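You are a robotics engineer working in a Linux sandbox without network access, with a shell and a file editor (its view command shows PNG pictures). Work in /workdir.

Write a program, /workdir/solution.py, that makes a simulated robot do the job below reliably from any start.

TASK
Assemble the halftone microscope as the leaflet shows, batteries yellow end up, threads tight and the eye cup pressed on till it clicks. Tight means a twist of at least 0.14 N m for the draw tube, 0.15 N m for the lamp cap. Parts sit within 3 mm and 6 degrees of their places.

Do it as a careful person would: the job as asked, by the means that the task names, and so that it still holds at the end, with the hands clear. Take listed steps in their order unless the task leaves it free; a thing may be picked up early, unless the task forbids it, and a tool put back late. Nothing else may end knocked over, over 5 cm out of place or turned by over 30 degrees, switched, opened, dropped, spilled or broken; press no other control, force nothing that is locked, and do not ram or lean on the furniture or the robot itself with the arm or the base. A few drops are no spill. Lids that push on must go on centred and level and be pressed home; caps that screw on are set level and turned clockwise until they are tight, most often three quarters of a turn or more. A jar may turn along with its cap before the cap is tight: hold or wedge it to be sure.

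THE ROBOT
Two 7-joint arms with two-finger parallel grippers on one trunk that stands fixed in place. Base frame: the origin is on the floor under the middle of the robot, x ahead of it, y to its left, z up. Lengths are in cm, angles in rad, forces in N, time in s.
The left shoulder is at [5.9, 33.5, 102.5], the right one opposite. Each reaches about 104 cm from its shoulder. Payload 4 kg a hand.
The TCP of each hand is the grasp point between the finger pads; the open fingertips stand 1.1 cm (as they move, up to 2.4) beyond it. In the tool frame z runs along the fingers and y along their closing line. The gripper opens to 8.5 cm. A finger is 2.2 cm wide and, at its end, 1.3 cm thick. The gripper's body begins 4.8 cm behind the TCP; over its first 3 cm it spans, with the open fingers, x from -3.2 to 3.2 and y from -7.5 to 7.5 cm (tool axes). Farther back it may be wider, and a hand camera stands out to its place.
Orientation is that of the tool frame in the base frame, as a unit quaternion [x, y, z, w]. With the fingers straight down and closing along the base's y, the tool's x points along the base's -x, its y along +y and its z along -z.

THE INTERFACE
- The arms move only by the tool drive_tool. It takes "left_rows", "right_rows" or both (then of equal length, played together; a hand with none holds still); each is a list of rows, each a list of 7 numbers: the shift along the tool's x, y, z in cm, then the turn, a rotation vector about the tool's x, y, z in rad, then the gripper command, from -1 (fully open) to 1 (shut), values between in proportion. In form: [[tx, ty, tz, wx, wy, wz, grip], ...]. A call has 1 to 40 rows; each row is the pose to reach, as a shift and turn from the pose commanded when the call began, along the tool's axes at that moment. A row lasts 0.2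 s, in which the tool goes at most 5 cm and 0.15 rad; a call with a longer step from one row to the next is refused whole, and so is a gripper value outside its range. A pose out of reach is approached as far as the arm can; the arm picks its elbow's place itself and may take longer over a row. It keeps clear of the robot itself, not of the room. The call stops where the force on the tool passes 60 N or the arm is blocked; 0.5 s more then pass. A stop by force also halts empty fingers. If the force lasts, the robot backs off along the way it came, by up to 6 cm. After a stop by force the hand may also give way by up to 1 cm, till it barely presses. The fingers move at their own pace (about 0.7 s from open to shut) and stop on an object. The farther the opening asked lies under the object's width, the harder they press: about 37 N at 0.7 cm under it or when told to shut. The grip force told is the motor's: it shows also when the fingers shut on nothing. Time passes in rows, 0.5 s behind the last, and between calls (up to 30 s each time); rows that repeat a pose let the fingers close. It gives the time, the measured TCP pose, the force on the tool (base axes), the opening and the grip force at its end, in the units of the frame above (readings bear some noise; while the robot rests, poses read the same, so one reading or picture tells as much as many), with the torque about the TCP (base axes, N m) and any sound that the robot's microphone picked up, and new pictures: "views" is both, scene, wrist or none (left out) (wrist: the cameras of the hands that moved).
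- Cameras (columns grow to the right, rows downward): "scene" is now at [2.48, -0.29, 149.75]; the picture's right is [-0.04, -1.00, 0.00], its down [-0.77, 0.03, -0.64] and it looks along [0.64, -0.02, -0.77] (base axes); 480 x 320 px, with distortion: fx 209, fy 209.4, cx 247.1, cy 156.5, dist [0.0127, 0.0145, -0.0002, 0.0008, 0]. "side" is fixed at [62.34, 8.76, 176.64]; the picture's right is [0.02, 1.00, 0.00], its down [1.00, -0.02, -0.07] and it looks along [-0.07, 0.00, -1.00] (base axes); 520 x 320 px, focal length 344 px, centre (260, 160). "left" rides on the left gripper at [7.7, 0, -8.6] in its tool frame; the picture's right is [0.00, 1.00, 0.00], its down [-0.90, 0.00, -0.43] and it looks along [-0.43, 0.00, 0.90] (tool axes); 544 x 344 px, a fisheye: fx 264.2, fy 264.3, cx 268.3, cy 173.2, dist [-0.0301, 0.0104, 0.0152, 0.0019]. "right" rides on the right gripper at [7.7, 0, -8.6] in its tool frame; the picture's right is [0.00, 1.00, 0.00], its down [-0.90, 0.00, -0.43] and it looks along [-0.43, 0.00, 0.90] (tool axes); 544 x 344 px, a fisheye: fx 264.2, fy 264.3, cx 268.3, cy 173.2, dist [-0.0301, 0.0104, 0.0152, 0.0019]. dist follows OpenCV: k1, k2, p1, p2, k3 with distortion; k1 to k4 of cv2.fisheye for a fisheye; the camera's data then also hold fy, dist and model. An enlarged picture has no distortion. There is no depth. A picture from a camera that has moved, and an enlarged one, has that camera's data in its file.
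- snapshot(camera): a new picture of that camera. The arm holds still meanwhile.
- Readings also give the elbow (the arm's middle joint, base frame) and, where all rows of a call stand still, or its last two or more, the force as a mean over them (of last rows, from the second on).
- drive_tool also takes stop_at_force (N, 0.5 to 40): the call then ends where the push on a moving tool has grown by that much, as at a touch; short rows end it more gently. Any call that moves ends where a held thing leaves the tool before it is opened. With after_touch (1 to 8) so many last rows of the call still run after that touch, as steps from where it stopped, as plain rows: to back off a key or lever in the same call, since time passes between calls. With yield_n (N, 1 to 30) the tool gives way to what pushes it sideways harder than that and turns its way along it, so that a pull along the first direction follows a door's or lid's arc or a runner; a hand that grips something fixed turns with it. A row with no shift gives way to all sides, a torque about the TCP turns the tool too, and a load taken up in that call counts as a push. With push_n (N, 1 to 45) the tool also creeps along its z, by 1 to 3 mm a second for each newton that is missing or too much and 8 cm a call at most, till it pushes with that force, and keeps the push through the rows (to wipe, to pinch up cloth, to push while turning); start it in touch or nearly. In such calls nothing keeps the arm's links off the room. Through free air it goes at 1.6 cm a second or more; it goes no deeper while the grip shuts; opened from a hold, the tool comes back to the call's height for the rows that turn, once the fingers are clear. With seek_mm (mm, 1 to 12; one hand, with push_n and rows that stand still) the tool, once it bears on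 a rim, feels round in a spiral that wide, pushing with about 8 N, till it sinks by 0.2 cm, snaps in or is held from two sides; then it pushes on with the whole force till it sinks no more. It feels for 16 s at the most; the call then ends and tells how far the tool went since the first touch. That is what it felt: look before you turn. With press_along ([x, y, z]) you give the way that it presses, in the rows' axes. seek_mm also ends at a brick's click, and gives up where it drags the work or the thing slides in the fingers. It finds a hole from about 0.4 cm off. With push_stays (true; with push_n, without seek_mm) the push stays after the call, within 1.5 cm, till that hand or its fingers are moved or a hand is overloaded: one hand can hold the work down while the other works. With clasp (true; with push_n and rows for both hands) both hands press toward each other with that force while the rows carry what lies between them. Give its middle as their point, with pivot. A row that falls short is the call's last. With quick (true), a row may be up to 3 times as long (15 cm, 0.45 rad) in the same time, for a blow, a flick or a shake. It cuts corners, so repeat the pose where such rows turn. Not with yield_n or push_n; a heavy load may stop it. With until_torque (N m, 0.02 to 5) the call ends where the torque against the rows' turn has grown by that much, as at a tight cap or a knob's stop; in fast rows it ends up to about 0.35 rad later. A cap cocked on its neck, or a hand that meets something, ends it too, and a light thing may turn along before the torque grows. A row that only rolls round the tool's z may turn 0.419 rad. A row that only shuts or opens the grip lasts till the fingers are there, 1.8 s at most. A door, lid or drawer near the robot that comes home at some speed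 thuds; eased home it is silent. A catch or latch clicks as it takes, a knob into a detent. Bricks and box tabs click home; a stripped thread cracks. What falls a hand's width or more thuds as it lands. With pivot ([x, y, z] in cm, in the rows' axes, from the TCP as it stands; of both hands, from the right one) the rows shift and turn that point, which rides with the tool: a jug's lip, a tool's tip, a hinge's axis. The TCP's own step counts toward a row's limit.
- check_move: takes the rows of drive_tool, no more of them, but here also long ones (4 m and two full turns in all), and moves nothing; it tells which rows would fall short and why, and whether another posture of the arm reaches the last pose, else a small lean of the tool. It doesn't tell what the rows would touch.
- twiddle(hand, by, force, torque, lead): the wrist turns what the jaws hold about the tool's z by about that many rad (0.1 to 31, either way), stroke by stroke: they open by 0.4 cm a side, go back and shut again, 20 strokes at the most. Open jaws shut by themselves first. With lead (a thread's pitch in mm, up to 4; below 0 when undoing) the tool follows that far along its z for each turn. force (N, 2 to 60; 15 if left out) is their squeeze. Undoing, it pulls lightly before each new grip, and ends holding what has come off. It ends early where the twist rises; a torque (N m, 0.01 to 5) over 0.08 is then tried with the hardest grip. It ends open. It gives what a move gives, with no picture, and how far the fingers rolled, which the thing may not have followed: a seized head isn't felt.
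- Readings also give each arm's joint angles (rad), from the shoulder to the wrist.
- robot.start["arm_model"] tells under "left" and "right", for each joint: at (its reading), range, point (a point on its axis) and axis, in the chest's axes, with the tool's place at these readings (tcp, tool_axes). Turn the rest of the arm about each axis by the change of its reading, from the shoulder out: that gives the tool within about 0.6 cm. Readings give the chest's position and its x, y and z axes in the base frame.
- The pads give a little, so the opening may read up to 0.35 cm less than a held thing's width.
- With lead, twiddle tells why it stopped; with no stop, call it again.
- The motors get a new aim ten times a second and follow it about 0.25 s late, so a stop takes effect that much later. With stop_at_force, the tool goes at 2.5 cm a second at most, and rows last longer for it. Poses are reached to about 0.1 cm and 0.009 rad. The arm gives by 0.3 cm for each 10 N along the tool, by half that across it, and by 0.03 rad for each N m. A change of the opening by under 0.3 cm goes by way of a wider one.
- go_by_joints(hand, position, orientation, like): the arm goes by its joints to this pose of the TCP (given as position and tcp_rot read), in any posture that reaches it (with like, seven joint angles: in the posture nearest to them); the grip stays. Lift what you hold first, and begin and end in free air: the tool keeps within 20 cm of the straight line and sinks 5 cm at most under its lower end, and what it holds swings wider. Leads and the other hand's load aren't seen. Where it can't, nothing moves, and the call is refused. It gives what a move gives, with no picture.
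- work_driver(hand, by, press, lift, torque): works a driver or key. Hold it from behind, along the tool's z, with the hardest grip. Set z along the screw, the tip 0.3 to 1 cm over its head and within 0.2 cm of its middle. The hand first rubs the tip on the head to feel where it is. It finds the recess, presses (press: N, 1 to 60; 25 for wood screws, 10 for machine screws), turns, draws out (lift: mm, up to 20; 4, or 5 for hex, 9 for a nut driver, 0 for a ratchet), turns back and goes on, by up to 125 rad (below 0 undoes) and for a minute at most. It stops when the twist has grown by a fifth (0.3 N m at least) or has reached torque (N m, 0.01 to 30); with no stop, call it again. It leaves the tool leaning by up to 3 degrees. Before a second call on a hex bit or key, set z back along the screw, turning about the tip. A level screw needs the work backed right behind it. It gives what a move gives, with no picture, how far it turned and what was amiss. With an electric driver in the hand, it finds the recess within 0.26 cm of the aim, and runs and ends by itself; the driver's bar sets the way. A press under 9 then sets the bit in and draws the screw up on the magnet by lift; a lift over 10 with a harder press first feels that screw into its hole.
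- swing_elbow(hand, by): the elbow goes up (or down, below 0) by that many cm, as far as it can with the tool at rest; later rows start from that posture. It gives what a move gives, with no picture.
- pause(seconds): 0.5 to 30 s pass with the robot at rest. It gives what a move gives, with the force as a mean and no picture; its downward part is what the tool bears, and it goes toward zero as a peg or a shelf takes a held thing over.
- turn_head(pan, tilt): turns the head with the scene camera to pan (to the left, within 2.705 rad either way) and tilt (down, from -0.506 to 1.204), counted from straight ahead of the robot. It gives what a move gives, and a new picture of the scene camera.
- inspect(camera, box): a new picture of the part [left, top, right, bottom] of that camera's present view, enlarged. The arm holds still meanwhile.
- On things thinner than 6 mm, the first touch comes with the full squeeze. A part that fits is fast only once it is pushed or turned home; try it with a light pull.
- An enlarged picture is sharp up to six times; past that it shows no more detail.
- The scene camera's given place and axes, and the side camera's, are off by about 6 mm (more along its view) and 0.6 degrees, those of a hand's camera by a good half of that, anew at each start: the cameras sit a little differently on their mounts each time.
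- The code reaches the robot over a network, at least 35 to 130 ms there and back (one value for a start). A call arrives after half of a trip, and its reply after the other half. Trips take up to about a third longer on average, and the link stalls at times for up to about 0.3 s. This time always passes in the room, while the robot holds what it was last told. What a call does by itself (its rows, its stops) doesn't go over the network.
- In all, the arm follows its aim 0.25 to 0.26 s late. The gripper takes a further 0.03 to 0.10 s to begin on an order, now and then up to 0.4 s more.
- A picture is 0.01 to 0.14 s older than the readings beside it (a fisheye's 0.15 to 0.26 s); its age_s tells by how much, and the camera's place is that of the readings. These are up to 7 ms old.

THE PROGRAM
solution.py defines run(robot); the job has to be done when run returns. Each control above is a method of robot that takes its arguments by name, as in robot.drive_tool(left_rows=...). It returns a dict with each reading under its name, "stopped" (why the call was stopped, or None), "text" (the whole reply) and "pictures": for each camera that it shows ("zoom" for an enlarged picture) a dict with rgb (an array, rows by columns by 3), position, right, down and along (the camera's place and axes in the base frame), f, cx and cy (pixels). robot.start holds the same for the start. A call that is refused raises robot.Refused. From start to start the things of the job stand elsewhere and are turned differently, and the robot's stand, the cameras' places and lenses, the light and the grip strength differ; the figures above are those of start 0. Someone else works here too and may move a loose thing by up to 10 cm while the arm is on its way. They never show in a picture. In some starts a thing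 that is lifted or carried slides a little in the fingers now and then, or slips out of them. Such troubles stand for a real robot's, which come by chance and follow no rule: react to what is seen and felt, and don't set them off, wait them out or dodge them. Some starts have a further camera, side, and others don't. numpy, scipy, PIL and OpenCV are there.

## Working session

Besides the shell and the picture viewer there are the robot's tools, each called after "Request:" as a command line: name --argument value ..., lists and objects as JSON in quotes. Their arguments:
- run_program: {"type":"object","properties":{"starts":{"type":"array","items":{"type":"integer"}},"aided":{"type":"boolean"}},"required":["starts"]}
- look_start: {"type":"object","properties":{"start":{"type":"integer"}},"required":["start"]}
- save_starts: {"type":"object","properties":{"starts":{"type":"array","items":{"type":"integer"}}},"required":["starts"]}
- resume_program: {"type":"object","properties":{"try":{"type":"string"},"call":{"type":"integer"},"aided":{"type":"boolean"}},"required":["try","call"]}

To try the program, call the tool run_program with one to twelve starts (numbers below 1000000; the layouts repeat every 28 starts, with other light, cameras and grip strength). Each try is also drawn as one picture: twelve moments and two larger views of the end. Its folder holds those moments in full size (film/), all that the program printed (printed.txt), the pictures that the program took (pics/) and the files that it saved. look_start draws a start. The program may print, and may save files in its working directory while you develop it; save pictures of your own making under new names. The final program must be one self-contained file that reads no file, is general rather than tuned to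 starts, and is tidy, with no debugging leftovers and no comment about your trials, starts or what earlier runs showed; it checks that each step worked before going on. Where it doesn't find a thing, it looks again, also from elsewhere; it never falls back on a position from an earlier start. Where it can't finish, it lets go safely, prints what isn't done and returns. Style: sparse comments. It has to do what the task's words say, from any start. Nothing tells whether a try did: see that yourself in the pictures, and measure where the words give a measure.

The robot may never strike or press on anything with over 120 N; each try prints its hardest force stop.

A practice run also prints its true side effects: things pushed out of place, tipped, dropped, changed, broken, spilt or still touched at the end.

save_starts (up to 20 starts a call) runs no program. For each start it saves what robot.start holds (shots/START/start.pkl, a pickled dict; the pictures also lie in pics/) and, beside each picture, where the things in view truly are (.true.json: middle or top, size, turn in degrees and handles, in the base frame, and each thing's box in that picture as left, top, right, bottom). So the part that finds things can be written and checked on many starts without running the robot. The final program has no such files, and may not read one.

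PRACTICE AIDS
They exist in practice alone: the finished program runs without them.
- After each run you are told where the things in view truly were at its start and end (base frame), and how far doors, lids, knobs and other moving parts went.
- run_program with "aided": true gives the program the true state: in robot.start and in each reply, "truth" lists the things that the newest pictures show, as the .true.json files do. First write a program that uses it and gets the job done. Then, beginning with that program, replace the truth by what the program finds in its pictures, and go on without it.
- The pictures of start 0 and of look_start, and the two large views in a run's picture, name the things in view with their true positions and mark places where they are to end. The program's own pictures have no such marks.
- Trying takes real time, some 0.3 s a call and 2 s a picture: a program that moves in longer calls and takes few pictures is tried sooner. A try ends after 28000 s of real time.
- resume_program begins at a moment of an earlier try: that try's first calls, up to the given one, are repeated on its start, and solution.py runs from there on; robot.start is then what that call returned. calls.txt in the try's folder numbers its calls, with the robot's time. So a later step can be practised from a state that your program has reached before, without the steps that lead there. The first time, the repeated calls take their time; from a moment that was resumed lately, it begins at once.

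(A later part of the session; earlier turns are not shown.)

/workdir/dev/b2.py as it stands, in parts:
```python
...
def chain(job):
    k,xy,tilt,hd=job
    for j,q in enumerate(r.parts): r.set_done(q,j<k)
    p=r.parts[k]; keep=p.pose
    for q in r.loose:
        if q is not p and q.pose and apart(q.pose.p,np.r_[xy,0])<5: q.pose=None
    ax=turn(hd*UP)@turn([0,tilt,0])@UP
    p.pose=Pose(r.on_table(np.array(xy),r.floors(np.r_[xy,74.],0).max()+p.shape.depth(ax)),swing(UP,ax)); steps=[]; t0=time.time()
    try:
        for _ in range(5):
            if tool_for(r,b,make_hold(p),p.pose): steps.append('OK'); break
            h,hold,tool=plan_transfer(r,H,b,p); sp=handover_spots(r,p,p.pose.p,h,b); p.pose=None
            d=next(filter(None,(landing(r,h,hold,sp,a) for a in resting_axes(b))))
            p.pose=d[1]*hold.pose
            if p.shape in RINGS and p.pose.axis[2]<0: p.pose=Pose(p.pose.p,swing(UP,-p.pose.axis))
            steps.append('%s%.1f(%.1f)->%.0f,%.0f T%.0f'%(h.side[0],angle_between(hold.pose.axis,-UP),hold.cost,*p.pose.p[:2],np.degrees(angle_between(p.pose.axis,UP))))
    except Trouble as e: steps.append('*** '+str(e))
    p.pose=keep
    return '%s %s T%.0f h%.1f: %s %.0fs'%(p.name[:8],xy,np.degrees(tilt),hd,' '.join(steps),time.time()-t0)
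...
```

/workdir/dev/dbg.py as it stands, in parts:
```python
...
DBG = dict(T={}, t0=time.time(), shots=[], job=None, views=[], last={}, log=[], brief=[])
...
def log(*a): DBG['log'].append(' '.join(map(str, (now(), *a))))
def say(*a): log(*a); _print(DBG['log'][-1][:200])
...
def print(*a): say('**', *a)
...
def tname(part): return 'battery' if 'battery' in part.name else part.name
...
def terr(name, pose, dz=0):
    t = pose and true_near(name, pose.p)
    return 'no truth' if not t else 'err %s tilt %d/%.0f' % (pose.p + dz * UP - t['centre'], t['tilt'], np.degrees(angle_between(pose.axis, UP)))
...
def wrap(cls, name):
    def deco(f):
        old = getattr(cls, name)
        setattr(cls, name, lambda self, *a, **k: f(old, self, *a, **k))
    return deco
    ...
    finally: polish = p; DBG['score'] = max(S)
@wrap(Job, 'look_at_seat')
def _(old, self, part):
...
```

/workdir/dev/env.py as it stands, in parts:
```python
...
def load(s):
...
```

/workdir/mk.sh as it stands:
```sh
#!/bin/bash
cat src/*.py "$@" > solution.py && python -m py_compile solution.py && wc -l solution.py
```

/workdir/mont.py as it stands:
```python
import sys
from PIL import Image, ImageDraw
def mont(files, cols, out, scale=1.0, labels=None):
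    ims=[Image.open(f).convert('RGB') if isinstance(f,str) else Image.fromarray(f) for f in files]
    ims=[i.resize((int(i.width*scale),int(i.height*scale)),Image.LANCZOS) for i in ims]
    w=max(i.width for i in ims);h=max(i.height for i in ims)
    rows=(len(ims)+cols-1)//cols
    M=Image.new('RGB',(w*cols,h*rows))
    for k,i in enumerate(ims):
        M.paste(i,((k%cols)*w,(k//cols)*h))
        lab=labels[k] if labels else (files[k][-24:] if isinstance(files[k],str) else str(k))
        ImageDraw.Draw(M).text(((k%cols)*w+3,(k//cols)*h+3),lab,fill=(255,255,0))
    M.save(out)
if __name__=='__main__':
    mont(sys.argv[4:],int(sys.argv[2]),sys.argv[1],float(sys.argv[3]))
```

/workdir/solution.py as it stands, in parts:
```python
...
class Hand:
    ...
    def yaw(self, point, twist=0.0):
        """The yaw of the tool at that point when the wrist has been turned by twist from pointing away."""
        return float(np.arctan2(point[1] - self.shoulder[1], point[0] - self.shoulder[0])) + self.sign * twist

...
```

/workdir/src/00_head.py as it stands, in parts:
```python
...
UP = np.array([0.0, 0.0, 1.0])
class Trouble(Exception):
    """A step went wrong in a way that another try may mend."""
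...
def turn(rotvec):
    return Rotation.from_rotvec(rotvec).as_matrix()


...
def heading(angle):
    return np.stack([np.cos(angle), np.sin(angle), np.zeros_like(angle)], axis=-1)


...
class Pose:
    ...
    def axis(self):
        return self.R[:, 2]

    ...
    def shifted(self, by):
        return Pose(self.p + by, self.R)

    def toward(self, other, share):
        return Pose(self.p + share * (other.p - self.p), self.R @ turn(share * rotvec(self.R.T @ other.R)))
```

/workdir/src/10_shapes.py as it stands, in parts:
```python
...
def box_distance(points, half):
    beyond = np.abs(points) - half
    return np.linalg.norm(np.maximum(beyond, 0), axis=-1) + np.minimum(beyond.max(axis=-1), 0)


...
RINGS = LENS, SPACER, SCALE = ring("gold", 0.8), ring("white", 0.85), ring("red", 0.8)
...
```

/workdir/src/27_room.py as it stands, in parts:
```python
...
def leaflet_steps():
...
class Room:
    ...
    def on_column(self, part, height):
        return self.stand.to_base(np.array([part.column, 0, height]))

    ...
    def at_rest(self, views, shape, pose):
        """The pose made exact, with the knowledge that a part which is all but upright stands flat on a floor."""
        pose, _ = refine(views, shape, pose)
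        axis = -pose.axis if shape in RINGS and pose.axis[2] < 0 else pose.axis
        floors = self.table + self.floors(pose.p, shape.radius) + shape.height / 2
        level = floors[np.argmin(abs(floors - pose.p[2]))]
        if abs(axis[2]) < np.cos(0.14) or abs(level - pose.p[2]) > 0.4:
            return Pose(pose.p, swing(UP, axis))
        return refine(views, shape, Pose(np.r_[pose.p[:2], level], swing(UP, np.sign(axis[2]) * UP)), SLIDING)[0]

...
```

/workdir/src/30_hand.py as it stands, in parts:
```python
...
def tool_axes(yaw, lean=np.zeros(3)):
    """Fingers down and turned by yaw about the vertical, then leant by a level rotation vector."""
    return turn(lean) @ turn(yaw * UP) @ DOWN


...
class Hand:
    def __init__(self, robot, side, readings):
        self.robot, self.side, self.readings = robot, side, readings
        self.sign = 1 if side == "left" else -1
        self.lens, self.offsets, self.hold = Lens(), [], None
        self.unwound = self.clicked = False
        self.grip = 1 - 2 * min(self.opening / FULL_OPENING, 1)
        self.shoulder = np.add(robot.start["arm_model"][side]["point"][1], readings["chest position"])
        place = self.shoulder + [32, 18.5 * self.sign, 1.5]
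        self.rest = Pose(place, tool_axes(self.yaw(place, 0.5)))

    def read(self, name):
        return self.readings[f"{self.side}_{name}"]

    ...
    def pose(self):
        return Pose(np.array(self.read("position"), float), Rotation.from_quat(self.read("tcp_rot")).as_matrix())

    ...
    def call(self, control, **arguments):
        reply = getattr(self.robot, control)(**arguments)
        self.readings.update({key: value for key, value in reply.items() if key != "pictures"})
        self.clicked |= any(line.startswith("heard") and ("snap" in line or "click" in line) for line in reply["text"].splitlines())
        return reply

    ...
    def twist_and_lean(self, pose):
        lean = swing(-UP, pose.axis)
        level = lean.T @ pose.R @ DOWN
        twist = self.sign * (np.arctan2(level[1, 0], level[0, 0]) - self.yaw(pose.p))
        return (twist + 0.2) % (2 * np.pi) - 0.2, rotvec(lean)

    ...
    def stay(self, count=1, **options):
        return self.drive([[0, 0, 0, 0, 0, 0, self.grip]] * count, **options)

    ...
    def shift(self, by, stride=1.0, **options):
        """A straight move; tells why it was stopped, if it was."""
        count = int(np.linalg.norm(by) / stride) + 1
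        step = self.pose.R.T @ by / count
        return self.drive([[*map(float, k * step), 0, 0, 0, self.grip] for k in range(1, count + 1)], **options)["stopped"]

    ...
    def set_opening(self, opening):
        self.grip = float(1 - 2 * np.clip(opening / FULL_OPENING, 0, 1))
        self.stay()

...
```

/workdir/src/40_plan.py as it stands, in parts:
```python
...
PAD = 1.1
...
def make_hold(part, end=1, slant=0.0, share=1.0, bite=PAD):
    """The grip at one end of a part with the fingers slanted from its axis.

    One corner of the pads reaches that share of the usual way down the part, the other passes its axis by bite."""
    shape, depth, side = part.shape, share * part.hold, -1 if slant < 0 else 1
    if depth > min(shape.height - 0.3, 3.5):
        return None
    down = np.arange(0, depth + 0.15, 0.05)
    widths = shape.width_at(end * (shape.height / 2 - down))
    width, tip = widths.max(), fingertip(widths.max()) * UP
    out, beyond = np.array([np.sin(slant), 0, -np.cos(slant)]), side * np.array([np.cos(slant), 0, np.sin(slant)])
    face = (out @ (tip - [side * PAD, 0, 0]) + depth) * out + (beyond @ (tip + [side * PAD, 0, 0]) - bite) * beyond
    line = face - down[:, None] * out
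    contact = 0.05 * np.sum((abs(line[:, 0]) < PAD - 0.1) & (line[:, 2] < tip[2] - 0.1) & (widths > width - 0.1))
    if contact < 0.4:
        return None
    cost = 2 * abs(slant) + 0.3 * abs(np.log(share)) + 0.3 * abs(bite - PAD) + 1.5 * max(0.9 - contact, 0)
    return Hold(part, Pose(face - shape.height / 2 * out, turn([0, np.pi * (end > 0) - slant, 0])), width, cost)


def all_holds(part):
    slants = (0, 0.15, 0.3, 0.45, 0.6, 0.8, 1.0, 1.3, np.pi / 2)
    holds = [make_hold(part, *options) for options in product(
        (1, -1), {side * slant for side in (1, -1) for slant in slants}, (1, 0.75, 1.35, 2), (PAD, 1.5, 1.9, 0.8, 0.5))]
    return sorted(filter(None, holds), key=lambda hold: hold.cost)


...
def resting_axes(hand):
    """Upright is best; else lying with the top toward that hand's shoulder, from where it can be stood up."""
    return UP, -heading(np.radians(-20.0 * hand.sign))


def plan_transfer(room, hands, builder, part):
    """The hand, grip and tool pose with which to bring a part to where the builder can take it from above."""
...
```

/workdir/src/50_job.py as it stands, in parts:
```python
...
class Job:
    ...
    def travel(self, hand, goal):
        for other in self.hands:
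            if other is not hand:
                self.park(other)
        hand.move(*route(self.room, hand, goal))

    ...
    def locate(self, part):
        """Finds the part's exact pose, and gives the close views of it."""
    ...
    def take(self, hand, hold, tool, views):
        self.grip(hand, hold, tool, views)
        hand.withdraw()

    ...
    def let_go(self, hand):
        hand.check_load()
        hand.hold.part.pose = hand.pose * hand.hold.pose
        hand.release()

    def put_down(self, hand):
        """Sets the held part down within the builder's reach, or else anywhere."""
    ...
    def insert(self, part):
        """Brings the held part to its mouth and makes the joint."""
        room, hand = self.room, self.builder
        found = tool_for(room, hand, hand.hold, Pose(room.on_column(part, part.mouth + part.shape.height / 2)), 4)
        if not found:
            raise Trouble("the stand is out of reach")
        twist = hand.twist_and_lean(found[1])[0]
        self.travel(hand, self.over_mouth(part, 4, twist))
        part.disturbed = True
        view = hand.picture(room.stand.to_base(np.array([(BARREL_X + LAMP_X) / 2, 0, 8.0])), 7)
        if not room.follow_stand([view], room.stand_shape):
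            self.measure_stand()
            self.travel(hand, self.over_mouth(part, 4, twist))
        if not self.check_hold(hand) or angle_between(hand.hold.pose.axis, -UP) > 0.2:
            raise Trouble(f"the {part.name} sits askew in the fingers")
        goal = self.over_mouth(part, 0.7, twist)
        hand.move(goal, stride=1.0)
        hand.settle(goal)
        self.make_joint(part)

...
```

```bash
cd /workdir; python - <<'EOF'
def sub(path, old, new):
    s=open(path).read(); assert s.count(old)==1,(path,old,s.count(old)); open(path,'w').write(s.replace(old,new))
S='src/10_shapes.py'; P='src/40_plan.py'; R='src/27_room.py'
sub(S,'''    beyond = np.abs(points) - half
    return np.linalg.norm(np.maximum(beyond, 0), axis=-1) + np.minimum(beyond.max(axis=-1), 0)''',
'''    beyond = np.array([np.abs(points[..., k]) - extent for k, extent in enumerate(half)])
    return np.linalg.norm(np.maximum(beyond, 0), axis=0) + np.minimum(beyond.max(axis=0), 0)''')
sub(P,'''    shape, depth, side = part.shape, share * part.hold, -1 if slant < 0 else 1
    if depth > min(shape.height - 0.3, 3.5):
        return None
''','''    shape, side = part.shape, -1 if slant < 0 else 1
    depth = min(share * part.hold, shape.height - 0.25, 3.5)
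''')
sub(P,'''(1, 0.75, 1.35, 2), (PAD, 1.5, 1.9, 0.8, 0.5))]''','''(1, 0.75, 1.35, 2), (PAD, 1.5, 1.9, 0.95, 0.75, 0.5))]''')
sub(R,'''shape in RINGS and pose.axis[2] < 0 else''','''shape in RINGS and pose.axis @ [-0.3, 0, 1] < 0 else''')
EOF
sed -i 's/if p.shape in RINGS and p.pose.axis\[2\]<0:/if p.shape in RINGS and p.pose.axis@[-0.3,0,1]<0:/; s/^    ax=turn(hd\*UP)@turn(\[0,tilt,0\])@UP/    ax=turn(hd*UP)@turn([0,tilt,0])@UP; ax=-ax if p.shape in RINGS and ax@[-0.3,0,1]<0 else ax/' dev/b2.py
OMP_NUM_THREADS=1 python dev/b2.py runs/025_start16/views.pkl > /tmp/b2.txt 2>&1 &
sleep 560; cat /tmp/b2.txt
```

```text
objectiv (58.0, -14.0) T90 h0.2: l1.0(2.9)->55,0 T0 OK 23s
objectiv (58.0, -14.0) T90 h1.7: l1.6(3.5)->55,0 T90 l1.0(2.9)->55,0 T0 OK 57s
objectiv (58.0, -14.0) T90 h4.5: r1.0(2.9)->58,-20 T0 OK 15s
objectiv (76.0, 28.0) T90 h0.2: l1.3(3.7)->55,10 T90 l1.0(2.9)->55,10 T0 OK 51s
objectiv (76.0, 28.0) T90 h1.7: l1.0(2.9)->55,10 T0 OK 19s
objectiv (76.0, 28.0) T90 h4.5: l1.6(3.6)->55,10 T90 l1.0(2.9)->55,10 T0 OK 46s
draw tub (58.0, -14.0) T180 h0.0: r2.1(2.1)->52,-26 T90 l0.6(1.6)->55,0 T0 OK 69s
draw tub (58.0, -14.0) T90 h0.2: l2.1(2.5)->55,0 T90 r0.6(1.2)->55,0 T0 OK 42s
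draw tub (58.0, -14.0) T90 h1.7: r1.0(2.3)->58,-20 T0 OK 33s
draw tub (58.0, -14.0) T90 h4.5: r0.6(1.2)->58,-20 T0 OK 21s
draw tub (76.0, 28.0) T180 h0.0: l2.1(2.5)->55,10 T90 r0.6(1.2)->55,10 T0 OK 78s
draw tub (76.0, 28.0) T90 h0.2: l2.1(2.5)->55,10 T90 r0.6(1.2)->55,10 T0 OK 66s
draw tub (76.0, 28.0) T90 h1.7: l0.6(1.2)->55,10 T0 OK 21s
draw tub (76.0, 28.0) T90 h4.5: r0.6(1.6)->55,10 T0 OK 19s
eyepiece (58.0, -14.0) T180 h0.0: *** no grip on the eyepiece is free 54s
eyepiece (58.0, -14.0) T90 h0.2: l1.8(2.8)->55,0 T90 r0.6(1.4)->55,0 T0 OK 61s
eyepiece (58.0, -14.0) T90 h1.7: r1.0(2.4)->58,-20 T0 OK 23s
eyepiece (58.0, -14.0) T90 h4.5: r0.8(2.1)->55,0 T0 OK 25s
eyepiece (76.0, 28.0) T180 h0.0: l2.1(2.2)->55,10 T90 r0.6(1.4)->55,10 T0 OK 68s
eyepiece (76.0, 28.0) T90 h0.2: l1.8(2.8)->55,10 T90 r0.6(1.4)->55,10 T0 OK 64s
eyepiece (76.0, 28.0) T90 h1.7: l0.6(1.4)->55,10 T0 OK 22s
```

```bash
sleep 500; tail -n +22 /tmp/b2.txt
```

```text
eyepiece (76.0, 28.0) T90 h4.5: r0.6(1.6)->55,10 T0 OK 26s
eye cup (58.0, -14.0) T180 h0.0: *** no grip on the eye cup is free 25s
eye cup (58.0, -14.0) T90 h0.2: l1.8(3.2)->55,0 T90 r0.6(1.4)->55,0 T0 OK 60s
eye cup (58.0, -14.0) T90 h1.7: r1.0(2.6)->58,-20 T0 OK 45s
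eye cup (58.0, -14.0) T90 h4.5: r0.8(1.8)->55,0 T0 OK 32s
eye cup (76.0, 28.0) T180 h0.0: *** no grip on the eye cup is free 27s
eye cup (76.0, 28.0) T90 h0.2: l1.8(3.2)->55,10 T90 r0.6(1.4)->55,10 T0 OK 62s
eye cup (76.0, 28.0) T90 h1.7: l0.6(1.4)->55,10 T0 OK 32s
eye cup (76.0, 28.0) T90 h4.5: r0.6(2.1)->55,10 T0 OK 29s
first ba (58.0, -14.0) T180 h0.0: l2.1(2.5)->52,5 T90 r0.6(1.6)->55,6 T0 OK 174s
first ba (58.0, -14.0) T90 h0.2: l2.1(2.5)->52,5 T90 r0.6(1.6)->55,6 T0 OK 98s
first ba (58.0, -14.0) T90 h1.7: l0.6(1.6)->55,-6 T0 OK 29s
first ba (58.0, -14.0) T90 h4.5: r1.0(2.5)->58,-20 T0 OK 39s
first ba (76.0, 28.0) T180 h0.0: l2.3(2.3)->48,17 T90 r0.6(1.6)->55,10 T0 OK 120s
first ba (76.0, 28.0) T90 h0.2: l2.3(2.3)->48,17 T90 r0.6(1.6)->55,10 T0 OK 72s
first ba (76.0, 28.0) T90 h1.7: l0.6(1.6)->55,10 T0 OK 23s
first ba (76.0, 28.0) T90 h4.5: l1.6(3.3)->55,10 T90 r0.6(1.6)->55,10 T0 OK 79s
```

```bash
cd /workdir; sleep 120; tail -n +40 /tmp/b2.txt; pkill -f dev/b2.py; cat > dev/b4.py <<'EOF'
exec(open('/workdir/dev/env.py').read())
for k in (5,8,0):
    p=leaflet_steps()[k]
    print(p.name)
    for end in (1,-1):
        for sl in (0.6,0.8,1.0):
            hs=[(sh,b,make_hold(p,end,sl,sh,b)) for sh in (1,0.75,1.35,2) for b in (1.1,1.5,1.9,0.95,0.75,0.5)]
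            print(end,sl,' '.join('%g/%g:%.1f'%(sh,b,h.cost) for sh,b,h in hs if h))
EOF
python dev/b4.py
```

```text
lamp cap (58.0, -14.0) T90 h0.2: l1.8(2.7)->55,-4 T90 l0.6(1.6)->55,-4 T0 OK 72s
lamp cap (58.0, -14.0) T90 h1.7: l0.8(2.1)->55,-12 T0 OK 38s
lamp cap (58.0, -14.0) T90 h4.5: r1.0(2.2)->57,-20 T0 OK 38s
eye cup
1 0.6 1/1.1:1.9 1/1.5:1.5 1/1.9:1.7 0.75/1.5:2.1 0.75/1.9:2.1 1.35/1.1:1.4 1.35/1.5:1.4 1.35/1.9:1.5 1.35/0.95:1.6 1.35/0.75:1.8 1.35/0.5:2.1 2/1.1:1.4 2/1.5:1.5 2/1.9:1.6 2/0.95:1.5 2/0.75:1.6 2/0.5:1.9
1 0.8 1/1.1:2.2 1/1.5:1.7 1/1.9:2.3 0.75/1.5:2.3 1.35/1.1:1.8 1.35/1.5:1.8 1.35/1.9:1.9 1.35/0.95:2.0 1.35/0.75:2.4 2/1.1:1.8 2/1.5:1.9 2/1.9:2.0 2/0.95:1.9 2/0.75:2.1 2/0.5:2.6
1 1.0 1/1.1:2.2 1/1.5:2.3 1/1.9:2.8 1/0.95:2.6 0.75/1.1:2.7 0.75/1.5:2.8 1.35/1.1:2.1 1.35/1.5:2.2 1.35/1.9:2.3 1.35/0.95:2.1 1.35/0.75:2.6 2/1.1:2.2 2/1.5:2.3 2/1.9:2.4 2/0.95:2.3 2/0.75:2.4 2/0.5:3.1
-1 0.6 0.75/1.5:2.2 0.75/1.9:2.2 2/1.5:2.2 2/1.9:2.3
-1 0.8 0.75/1.5:2.3 2/1.5:2.4
-1 1.0 0.75/1.1:2.8 0.75/1.5:2.9 2/1.1:2.9 2/1.5:3.0
lamp cap
1 0.6 1/1.1:1.9 1/1.5:1.6 1/1.9:1.7 0.75/1.5:2.2 0.75/1.9:2.2 1.35/1.1:1.4 1.35/1.5:1.4 1.35/1.9:1.5 1.35/0.95:1.6 1.35/0.75:1.9 1.35/0.5:2.2 2/1.1:1.4 2/1.5:1.5 2/1.9:1.6 2/0.95:1.5 2/0.75:1.5 2/0.5:1.8
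1 0.8 1/1.1:2.3 1/1.5:1.8 1/1.9:2.4 0.75/1.5:2.3 1.35/1.1:1.8 1.35/1.5:1.8 1.35/1.9:1.9 1.35/0.95:2.1 1.35/0.75:2.5 2/1.1:1.8 2/1.5:1.9 2/1.9:2.0 2/0.95:1.9 2/0.75:2.0 2/0.5:2.5
1 1.0 1/1.1:2.3 1/1.5:2.4 1/1.9:2.9 1/0.95:2.7 0.75/1.1:2.8 0.75/1.5:2.9 1.35/1.1:2.1 1.35/1.5:2.2 1.35/1.9:2.4 1.35/0.95:2.2 1.35/0.75:2.7 2/1.1:2.2 2/1.5:2.3 2/1.9:2.4 2/0.95:2.3 2/0.75:2.3 2/0.5:3.0
-1 0.6 1/1.1:1.9 1/1.5:1.5 1/1.9:1.7 0.75/1.5:2.1 0.75/1.9:2.1 1.35/1.1:1.4 1.35/1.5:1.4 1.35/1.9:1.5 1.35/0.95:1.6 1.35/0.75:1.8 1.35/0.5:2.1 2/1.1:1.4 2/1.5:1.5 2/1.9:1.6 2/0.95:1.5 2/0.75:1.5 2/0.5:1.8
-1 0.8 1/1.1:2.2 1/1.5:1.7 1/1.9:2.3 0.75/1.5:2.3 1.35/1.1:1.8 1.35/1.5:1.8 1.35/1.9:1.9 1.35/0.95:2.0 1.35/0.75:2.4 2/1.1:1.8 2/1.5:1.9 2/1.9:2.0 2/0.95:1.9 2/0.75:1.9 2/0.5:2.4
-1 1.0 1/1.1:2.2 1/1.5:2.3 1/1.9:2.8 1/0.95:2.6 0.75/1.1:2.7 0.75/1.5:2.8 1.35/1.1:2.1 1.35/1.5:2.2 1.35/1.9:2.3 1.35/0.95:2.1 1.35/0.75:2.6 2/1.1:2.2 2/1.5:2.3 2/1.9:2.4 2/0.95:2.3 2/0.75:2.3 2/0.5:2.9
objective lens
1 0.6 1.35/1.5:1.9 1.35/1.9:2.1 2/1.1:2.1 2/1.5:1.8 2/1.9:1.9
1 0.8 1/1.5:2.4 1.35/1.5:2.1 2/1.1:2.4 2/1.5:1.9 2/1.9:2.5
1 1.0 1.35/1.1:2.6 1.35/1.5:2.7 2/1.1:2.4 2/1.5:2.6 2/1.9:3.0 2/0.95:2.9
-1 0.6 1.35/1.5:1.9 1.35/1.9:2.0 2/1.1:2.0 2/1.5:1.7 2/1.9:1.8 2/0.95:2.2
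-1 0.8 1/1.5:2.3 1.35/1.5:2.0 1.35/1.9:2.7 2/1.1:2.3 2/1.5:1.9 2/1.9:2.4 2/0.95:2.6
-1 1.0 1.35/1.1:2.5 1.35/1.5:2.7 2/1.1:2.4 2/1.5:2.5 2/1.9:3.0 2/0.95:2.8
```

```bash
cd /workdir; grep -E "lamp cap.*T180" /tmp/b2.txt; python - <<'EOF'
def sub(path, old, new):
    s=open(path).read(); assert s.count(old)==1,(path,old,s.count(old)); open(path,'w').write(s.replace(old,new))
P='src/40_plan.py'
sub(P,'''    """Upright is best; else lying with the top toward that hand's shoulder, from where it can be stood up."""
    return UP, -heading(np.radians(-20.0 * hand.sign))''','''    """Upright is best; else lying so that this hand can stand it up; else on its head, where there is more room."""
    return UP, *-heading(np.radians([-20.0, -110.0, 70.0]) * hand.sign), -UP''')
EOF
sed -i 's/^jobs=.*/jobs=eval(sys.argv[2])/' dev/b2.py
OMP_NUM_THREADS=1 timeout 570 python dev/b2.py runs/025_start16/views.pkl "[(k,xy,np.pi,0) for k in (5,8,4) for xy in ((58.,-14.),(76.,28.),(50.,8.))]"
```

```text
lamp cap (58.0, -14.0) T180 h0.0: l2.1(2.9)->55,4 T90 r0.6(1.6)->55,4 T0 OK 102s
eye cup (58.0, -14.0) T180 h0.0: l2.5(2.2)->55,0 T90 r1.0(2.1)->55,0 T0 OK 60s
eye cup (76.0, 28.0) T180 h0.0: l2.5(2.2)->55,10 T90 r0.6(1.4)->55,10 T0 OK 56s
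eye cup (50.0, 8.0) T180 h0.0: l2.5(2.2)->55,8 T90 r0.8(1.8)->55,8 T0 OK 60s
lamp cap (58.0, -14.0) T180 h0.0: l2.1(2.9)->55,4 T90 r0.6(1.6)->55,4 T0 OK 102s
lamp cap (76.0, 28.0) T180 h0.0: l2.1(2.9)->55,10 T90 r0.6(1.6)->55,10 T0 OK 83s
lamp cap (50.0, 8.0) T180 h0.0: l2.1(2.9)->55,8 T90 r0.6(1.6)->55,8 T0 OK 104s
eyepiece (58.0, -14.0) T180 h0.0: l2.5(1.5)->55,0 T90 r1.0(2.4)->55,0 T0 OK 97s
eyepiece (76.0, 28.0) T180 h0.0: l2.1(2.2)->55,10 T90 r0.6(1.4)->55,10 T0 OK 63s
eyepiece (50.0, 8.0) T180 h0.0: r2.3(2.0)->54,-0 T90 r1.0(2.4)->55,5 T0 OK 143s
```

```bash
cd /workdir; cat > dev/inj.py <<'EOF'

# fault injection, for practice only
PLAN = dict(faults=[], done=set())
_resting_axes = resting_axes
def fault(kind, part):
    for f in PLAN['faults']:
        if f[0] == kind and f[1] == DBG['job'].room.parts.index(part) and f not in PLAN['done']:
            PLAN['done'].add(f); say('## inject', f, part.name); return f
@wrap(Job, 'fetch')
def _(old, self, part):
    global resting_axes
    for kind in ('lay', 'flip'):
        if f := fault(kind, part):
            side = tuple(heading(np.array([f[2], f[2] + 1.0, f[2] - 1.0, 3.0, 1.5, 4.5])))
            for axes in [side] + [(-UP,)] * (kind == 'flip'):
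                resting_axes = lambda hand: axes
                try:
                    views = self.locate(part)
                    hand, hold, tool = plan_transfer(self.room, self.hands, self.builder, part)
                    self.take(hand, hold, tool, views); self.put_down(hand)
                finally: resting_axes = _resting_axes
            say('## prepared', part.pose.p, part.pose.axis)
    old(self, part)
    if f := fault('drop', part):
        h = self.builder; g = Pose(self.room.on_column(part, part.mouth + 8), h.pose.R)
        g = h.pose.toward(g, f[2]); g = Pose(g.p, tool_axes(h.yaw(g.p, h.twist_and_lean(h.pose)[0]), f[3] * heading(h.yaw(g.p) - np.pi / 2)))
        self.travel(h, g); h.set_opening(h.opening + 1.5); h.stay(3); h.set_opening(0); raise Trouble('injected drop')
    if f := fault('stand', part):
        self.room.stand = Pose(self.room.stand.p + [f[2], f[3], 0], turn(0.3 * UP) @ self.room.stand.R)
@wrap(Job, 'make_joint')
def _(old, self, part, back_first=False):
    h = self.builder
    if f := fault('aim', part): h.shift(np.array([f[2], f[3], 0.3])); h.shift(-0.3 * UP)
    if f := fault('early', part):
        h.shift(np.array([f[2], 0, -0.6])); self.let_go(h); return
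    old(self, part, back_first)
@wrap(Job, 'regrip')
def _(old, self, hold, point, sense):
    PLAN['strokes'] = PLAN.get('strokes', 0) + 1
    if PLAN['strokes'] % 2 == 0 and fault('cut', hold.part): raise Trouble('injected cut')
    old(self, hold, point, sense)
@wrap(Job, 'look_at_seat')
def _(old, self, part):
    views = old(self, part)
    if part.fast and part.pose and fault('cocked', part): part.pose = part.pose.shifted(0.25 * UP)
    return views
@wrap(Job, 'lands')
def _(old, self, hand, tool):
    ok = old(self, hand, tool); place = hand.pose * hand.hold.pose
    log('  landed', ok, place.p, place.axis, 'off', hand.pose.p - tool.p); return ok
@wrap(Job, 'locate')
def _(old, self, part):
    v = old(self, part)
    if part.pose.axis[2] < 0.7: say('  found', part.name, part.pose.p, part.pose.axis, terr(tname(part), part.pose))
    return v
_run = run
def run(robot):
    key = np.array(robot.start['pictures']['scene']['position'])
    s = min(KEYS, key=lambda s: np.linalg.norm(key - KEYS[s])); PLAN['faults'] = PLANS[s]
    _run(robot)
EOF
cat > dev/plans.py <<'EOF'
import pickle,sys
PLANS=eval(open(sys.argv[1]).read())
KEYS={s:[float(x) for x in pickle.load(open('shots/%d/start.pkl'%s,'rb'))['pictures']['scene']['position']] for s in PLANS}
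print('\nKEYS=%r\nPLANS=%r'%(KEYS,PLANS))
EOF
cat > dev/plan1.txt <<'EOF'
{
0:[('lay',0,3.0),('aim',1,0.3,0.1),('cut',3),('drop',6,0.3,0.0)],
1:[('lay',1,1.5),('early',3,0.0),('flip',5,3.0)],
2:[('lay',2,0.3),('aim',3,0.25,0.0),('early',5,0.0),('flip',8,1.5)],
4:[('flip',3,3.0),('aim',4,0.3,0.2),('cut',8),('drop',7,0.5,0.5)],
6:[('drop',0,0.5,0.7),('stand',2,-3.0,5.0),('flip',6,4.5),('aim',8,0.0,0.25)],
7:[('early',0,0.6),('drop',3,0.4,0.6),('aim',5,0.3,0.0),('lay',8,4.5)],
10:[('drop',1,1.0,0.0),('cocked',3),('flip',4,1.5),('aim',6,0.25,0.1)],
12:[('aim',0,0.8,0.0),('drop',5,0.9,0.4),('early',8,0.3),('cocked',8)],
16:[('drop',2,0.2,0.8),('drop',4,0.95,0.0),('stand',6,4.0,-4.0),('drop',8,0.3,0.7)],
19:[('lay',3,0.0),('lay',5,1.5),('early',4,0.5),('early',7,0.3)],
}
EOF
python dev/plans.py dev/plan1.txt > dev/_plans.py; cat dev/_plans.py | cut -c1-400; ./mk.sh dev/dbg.py dev/_plans.py dev/inj.py
```

```text
KEYS={0: [2.48, -0.29, 149.75], 1: [2.41, 1.1, 149.61], 2: [2.38, 0.67, 149.64], 4: [1.87, -2.67, 149.54], 6: [2.43, -0.78, 149.72], 7: [2.19, 1.03, 149.46], 10: [2.5, 0.04, 149.79], 12: [2.57, -0.71, 149.92], 16: [2.21, -1.19, 149.5], 19: [2.65, -0.01, 150.0]}
PLANS={0: [('lay', 0, 3.0), ('aim', 1, 0.3, 0.1), ('cut', 3), ('drop', 6, 0.3, 0.0)], 1: [('lay', 1, 1.5), ('early', 3, 0.0), ('flip', 5, 3.0)], 2: [('lay', 2, 0.3), ('aim', 3, 0.25, 0.0), ('early', 5, 0.0), ('flip', 8, 1.5)], 4: [('flip', 3, 3.0), ('aim', 4, 0.3, 0.2), ('cut', 8), ('drop', 7, 0.5, 0.5)], 6: [('drop', 0, 0.5, 0.7), ('stand', 2, -3.0, 5.0), ('flip', 6, 4.5), ('aim', 8, 0.0, 0.25)],
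1856 solution.py
```

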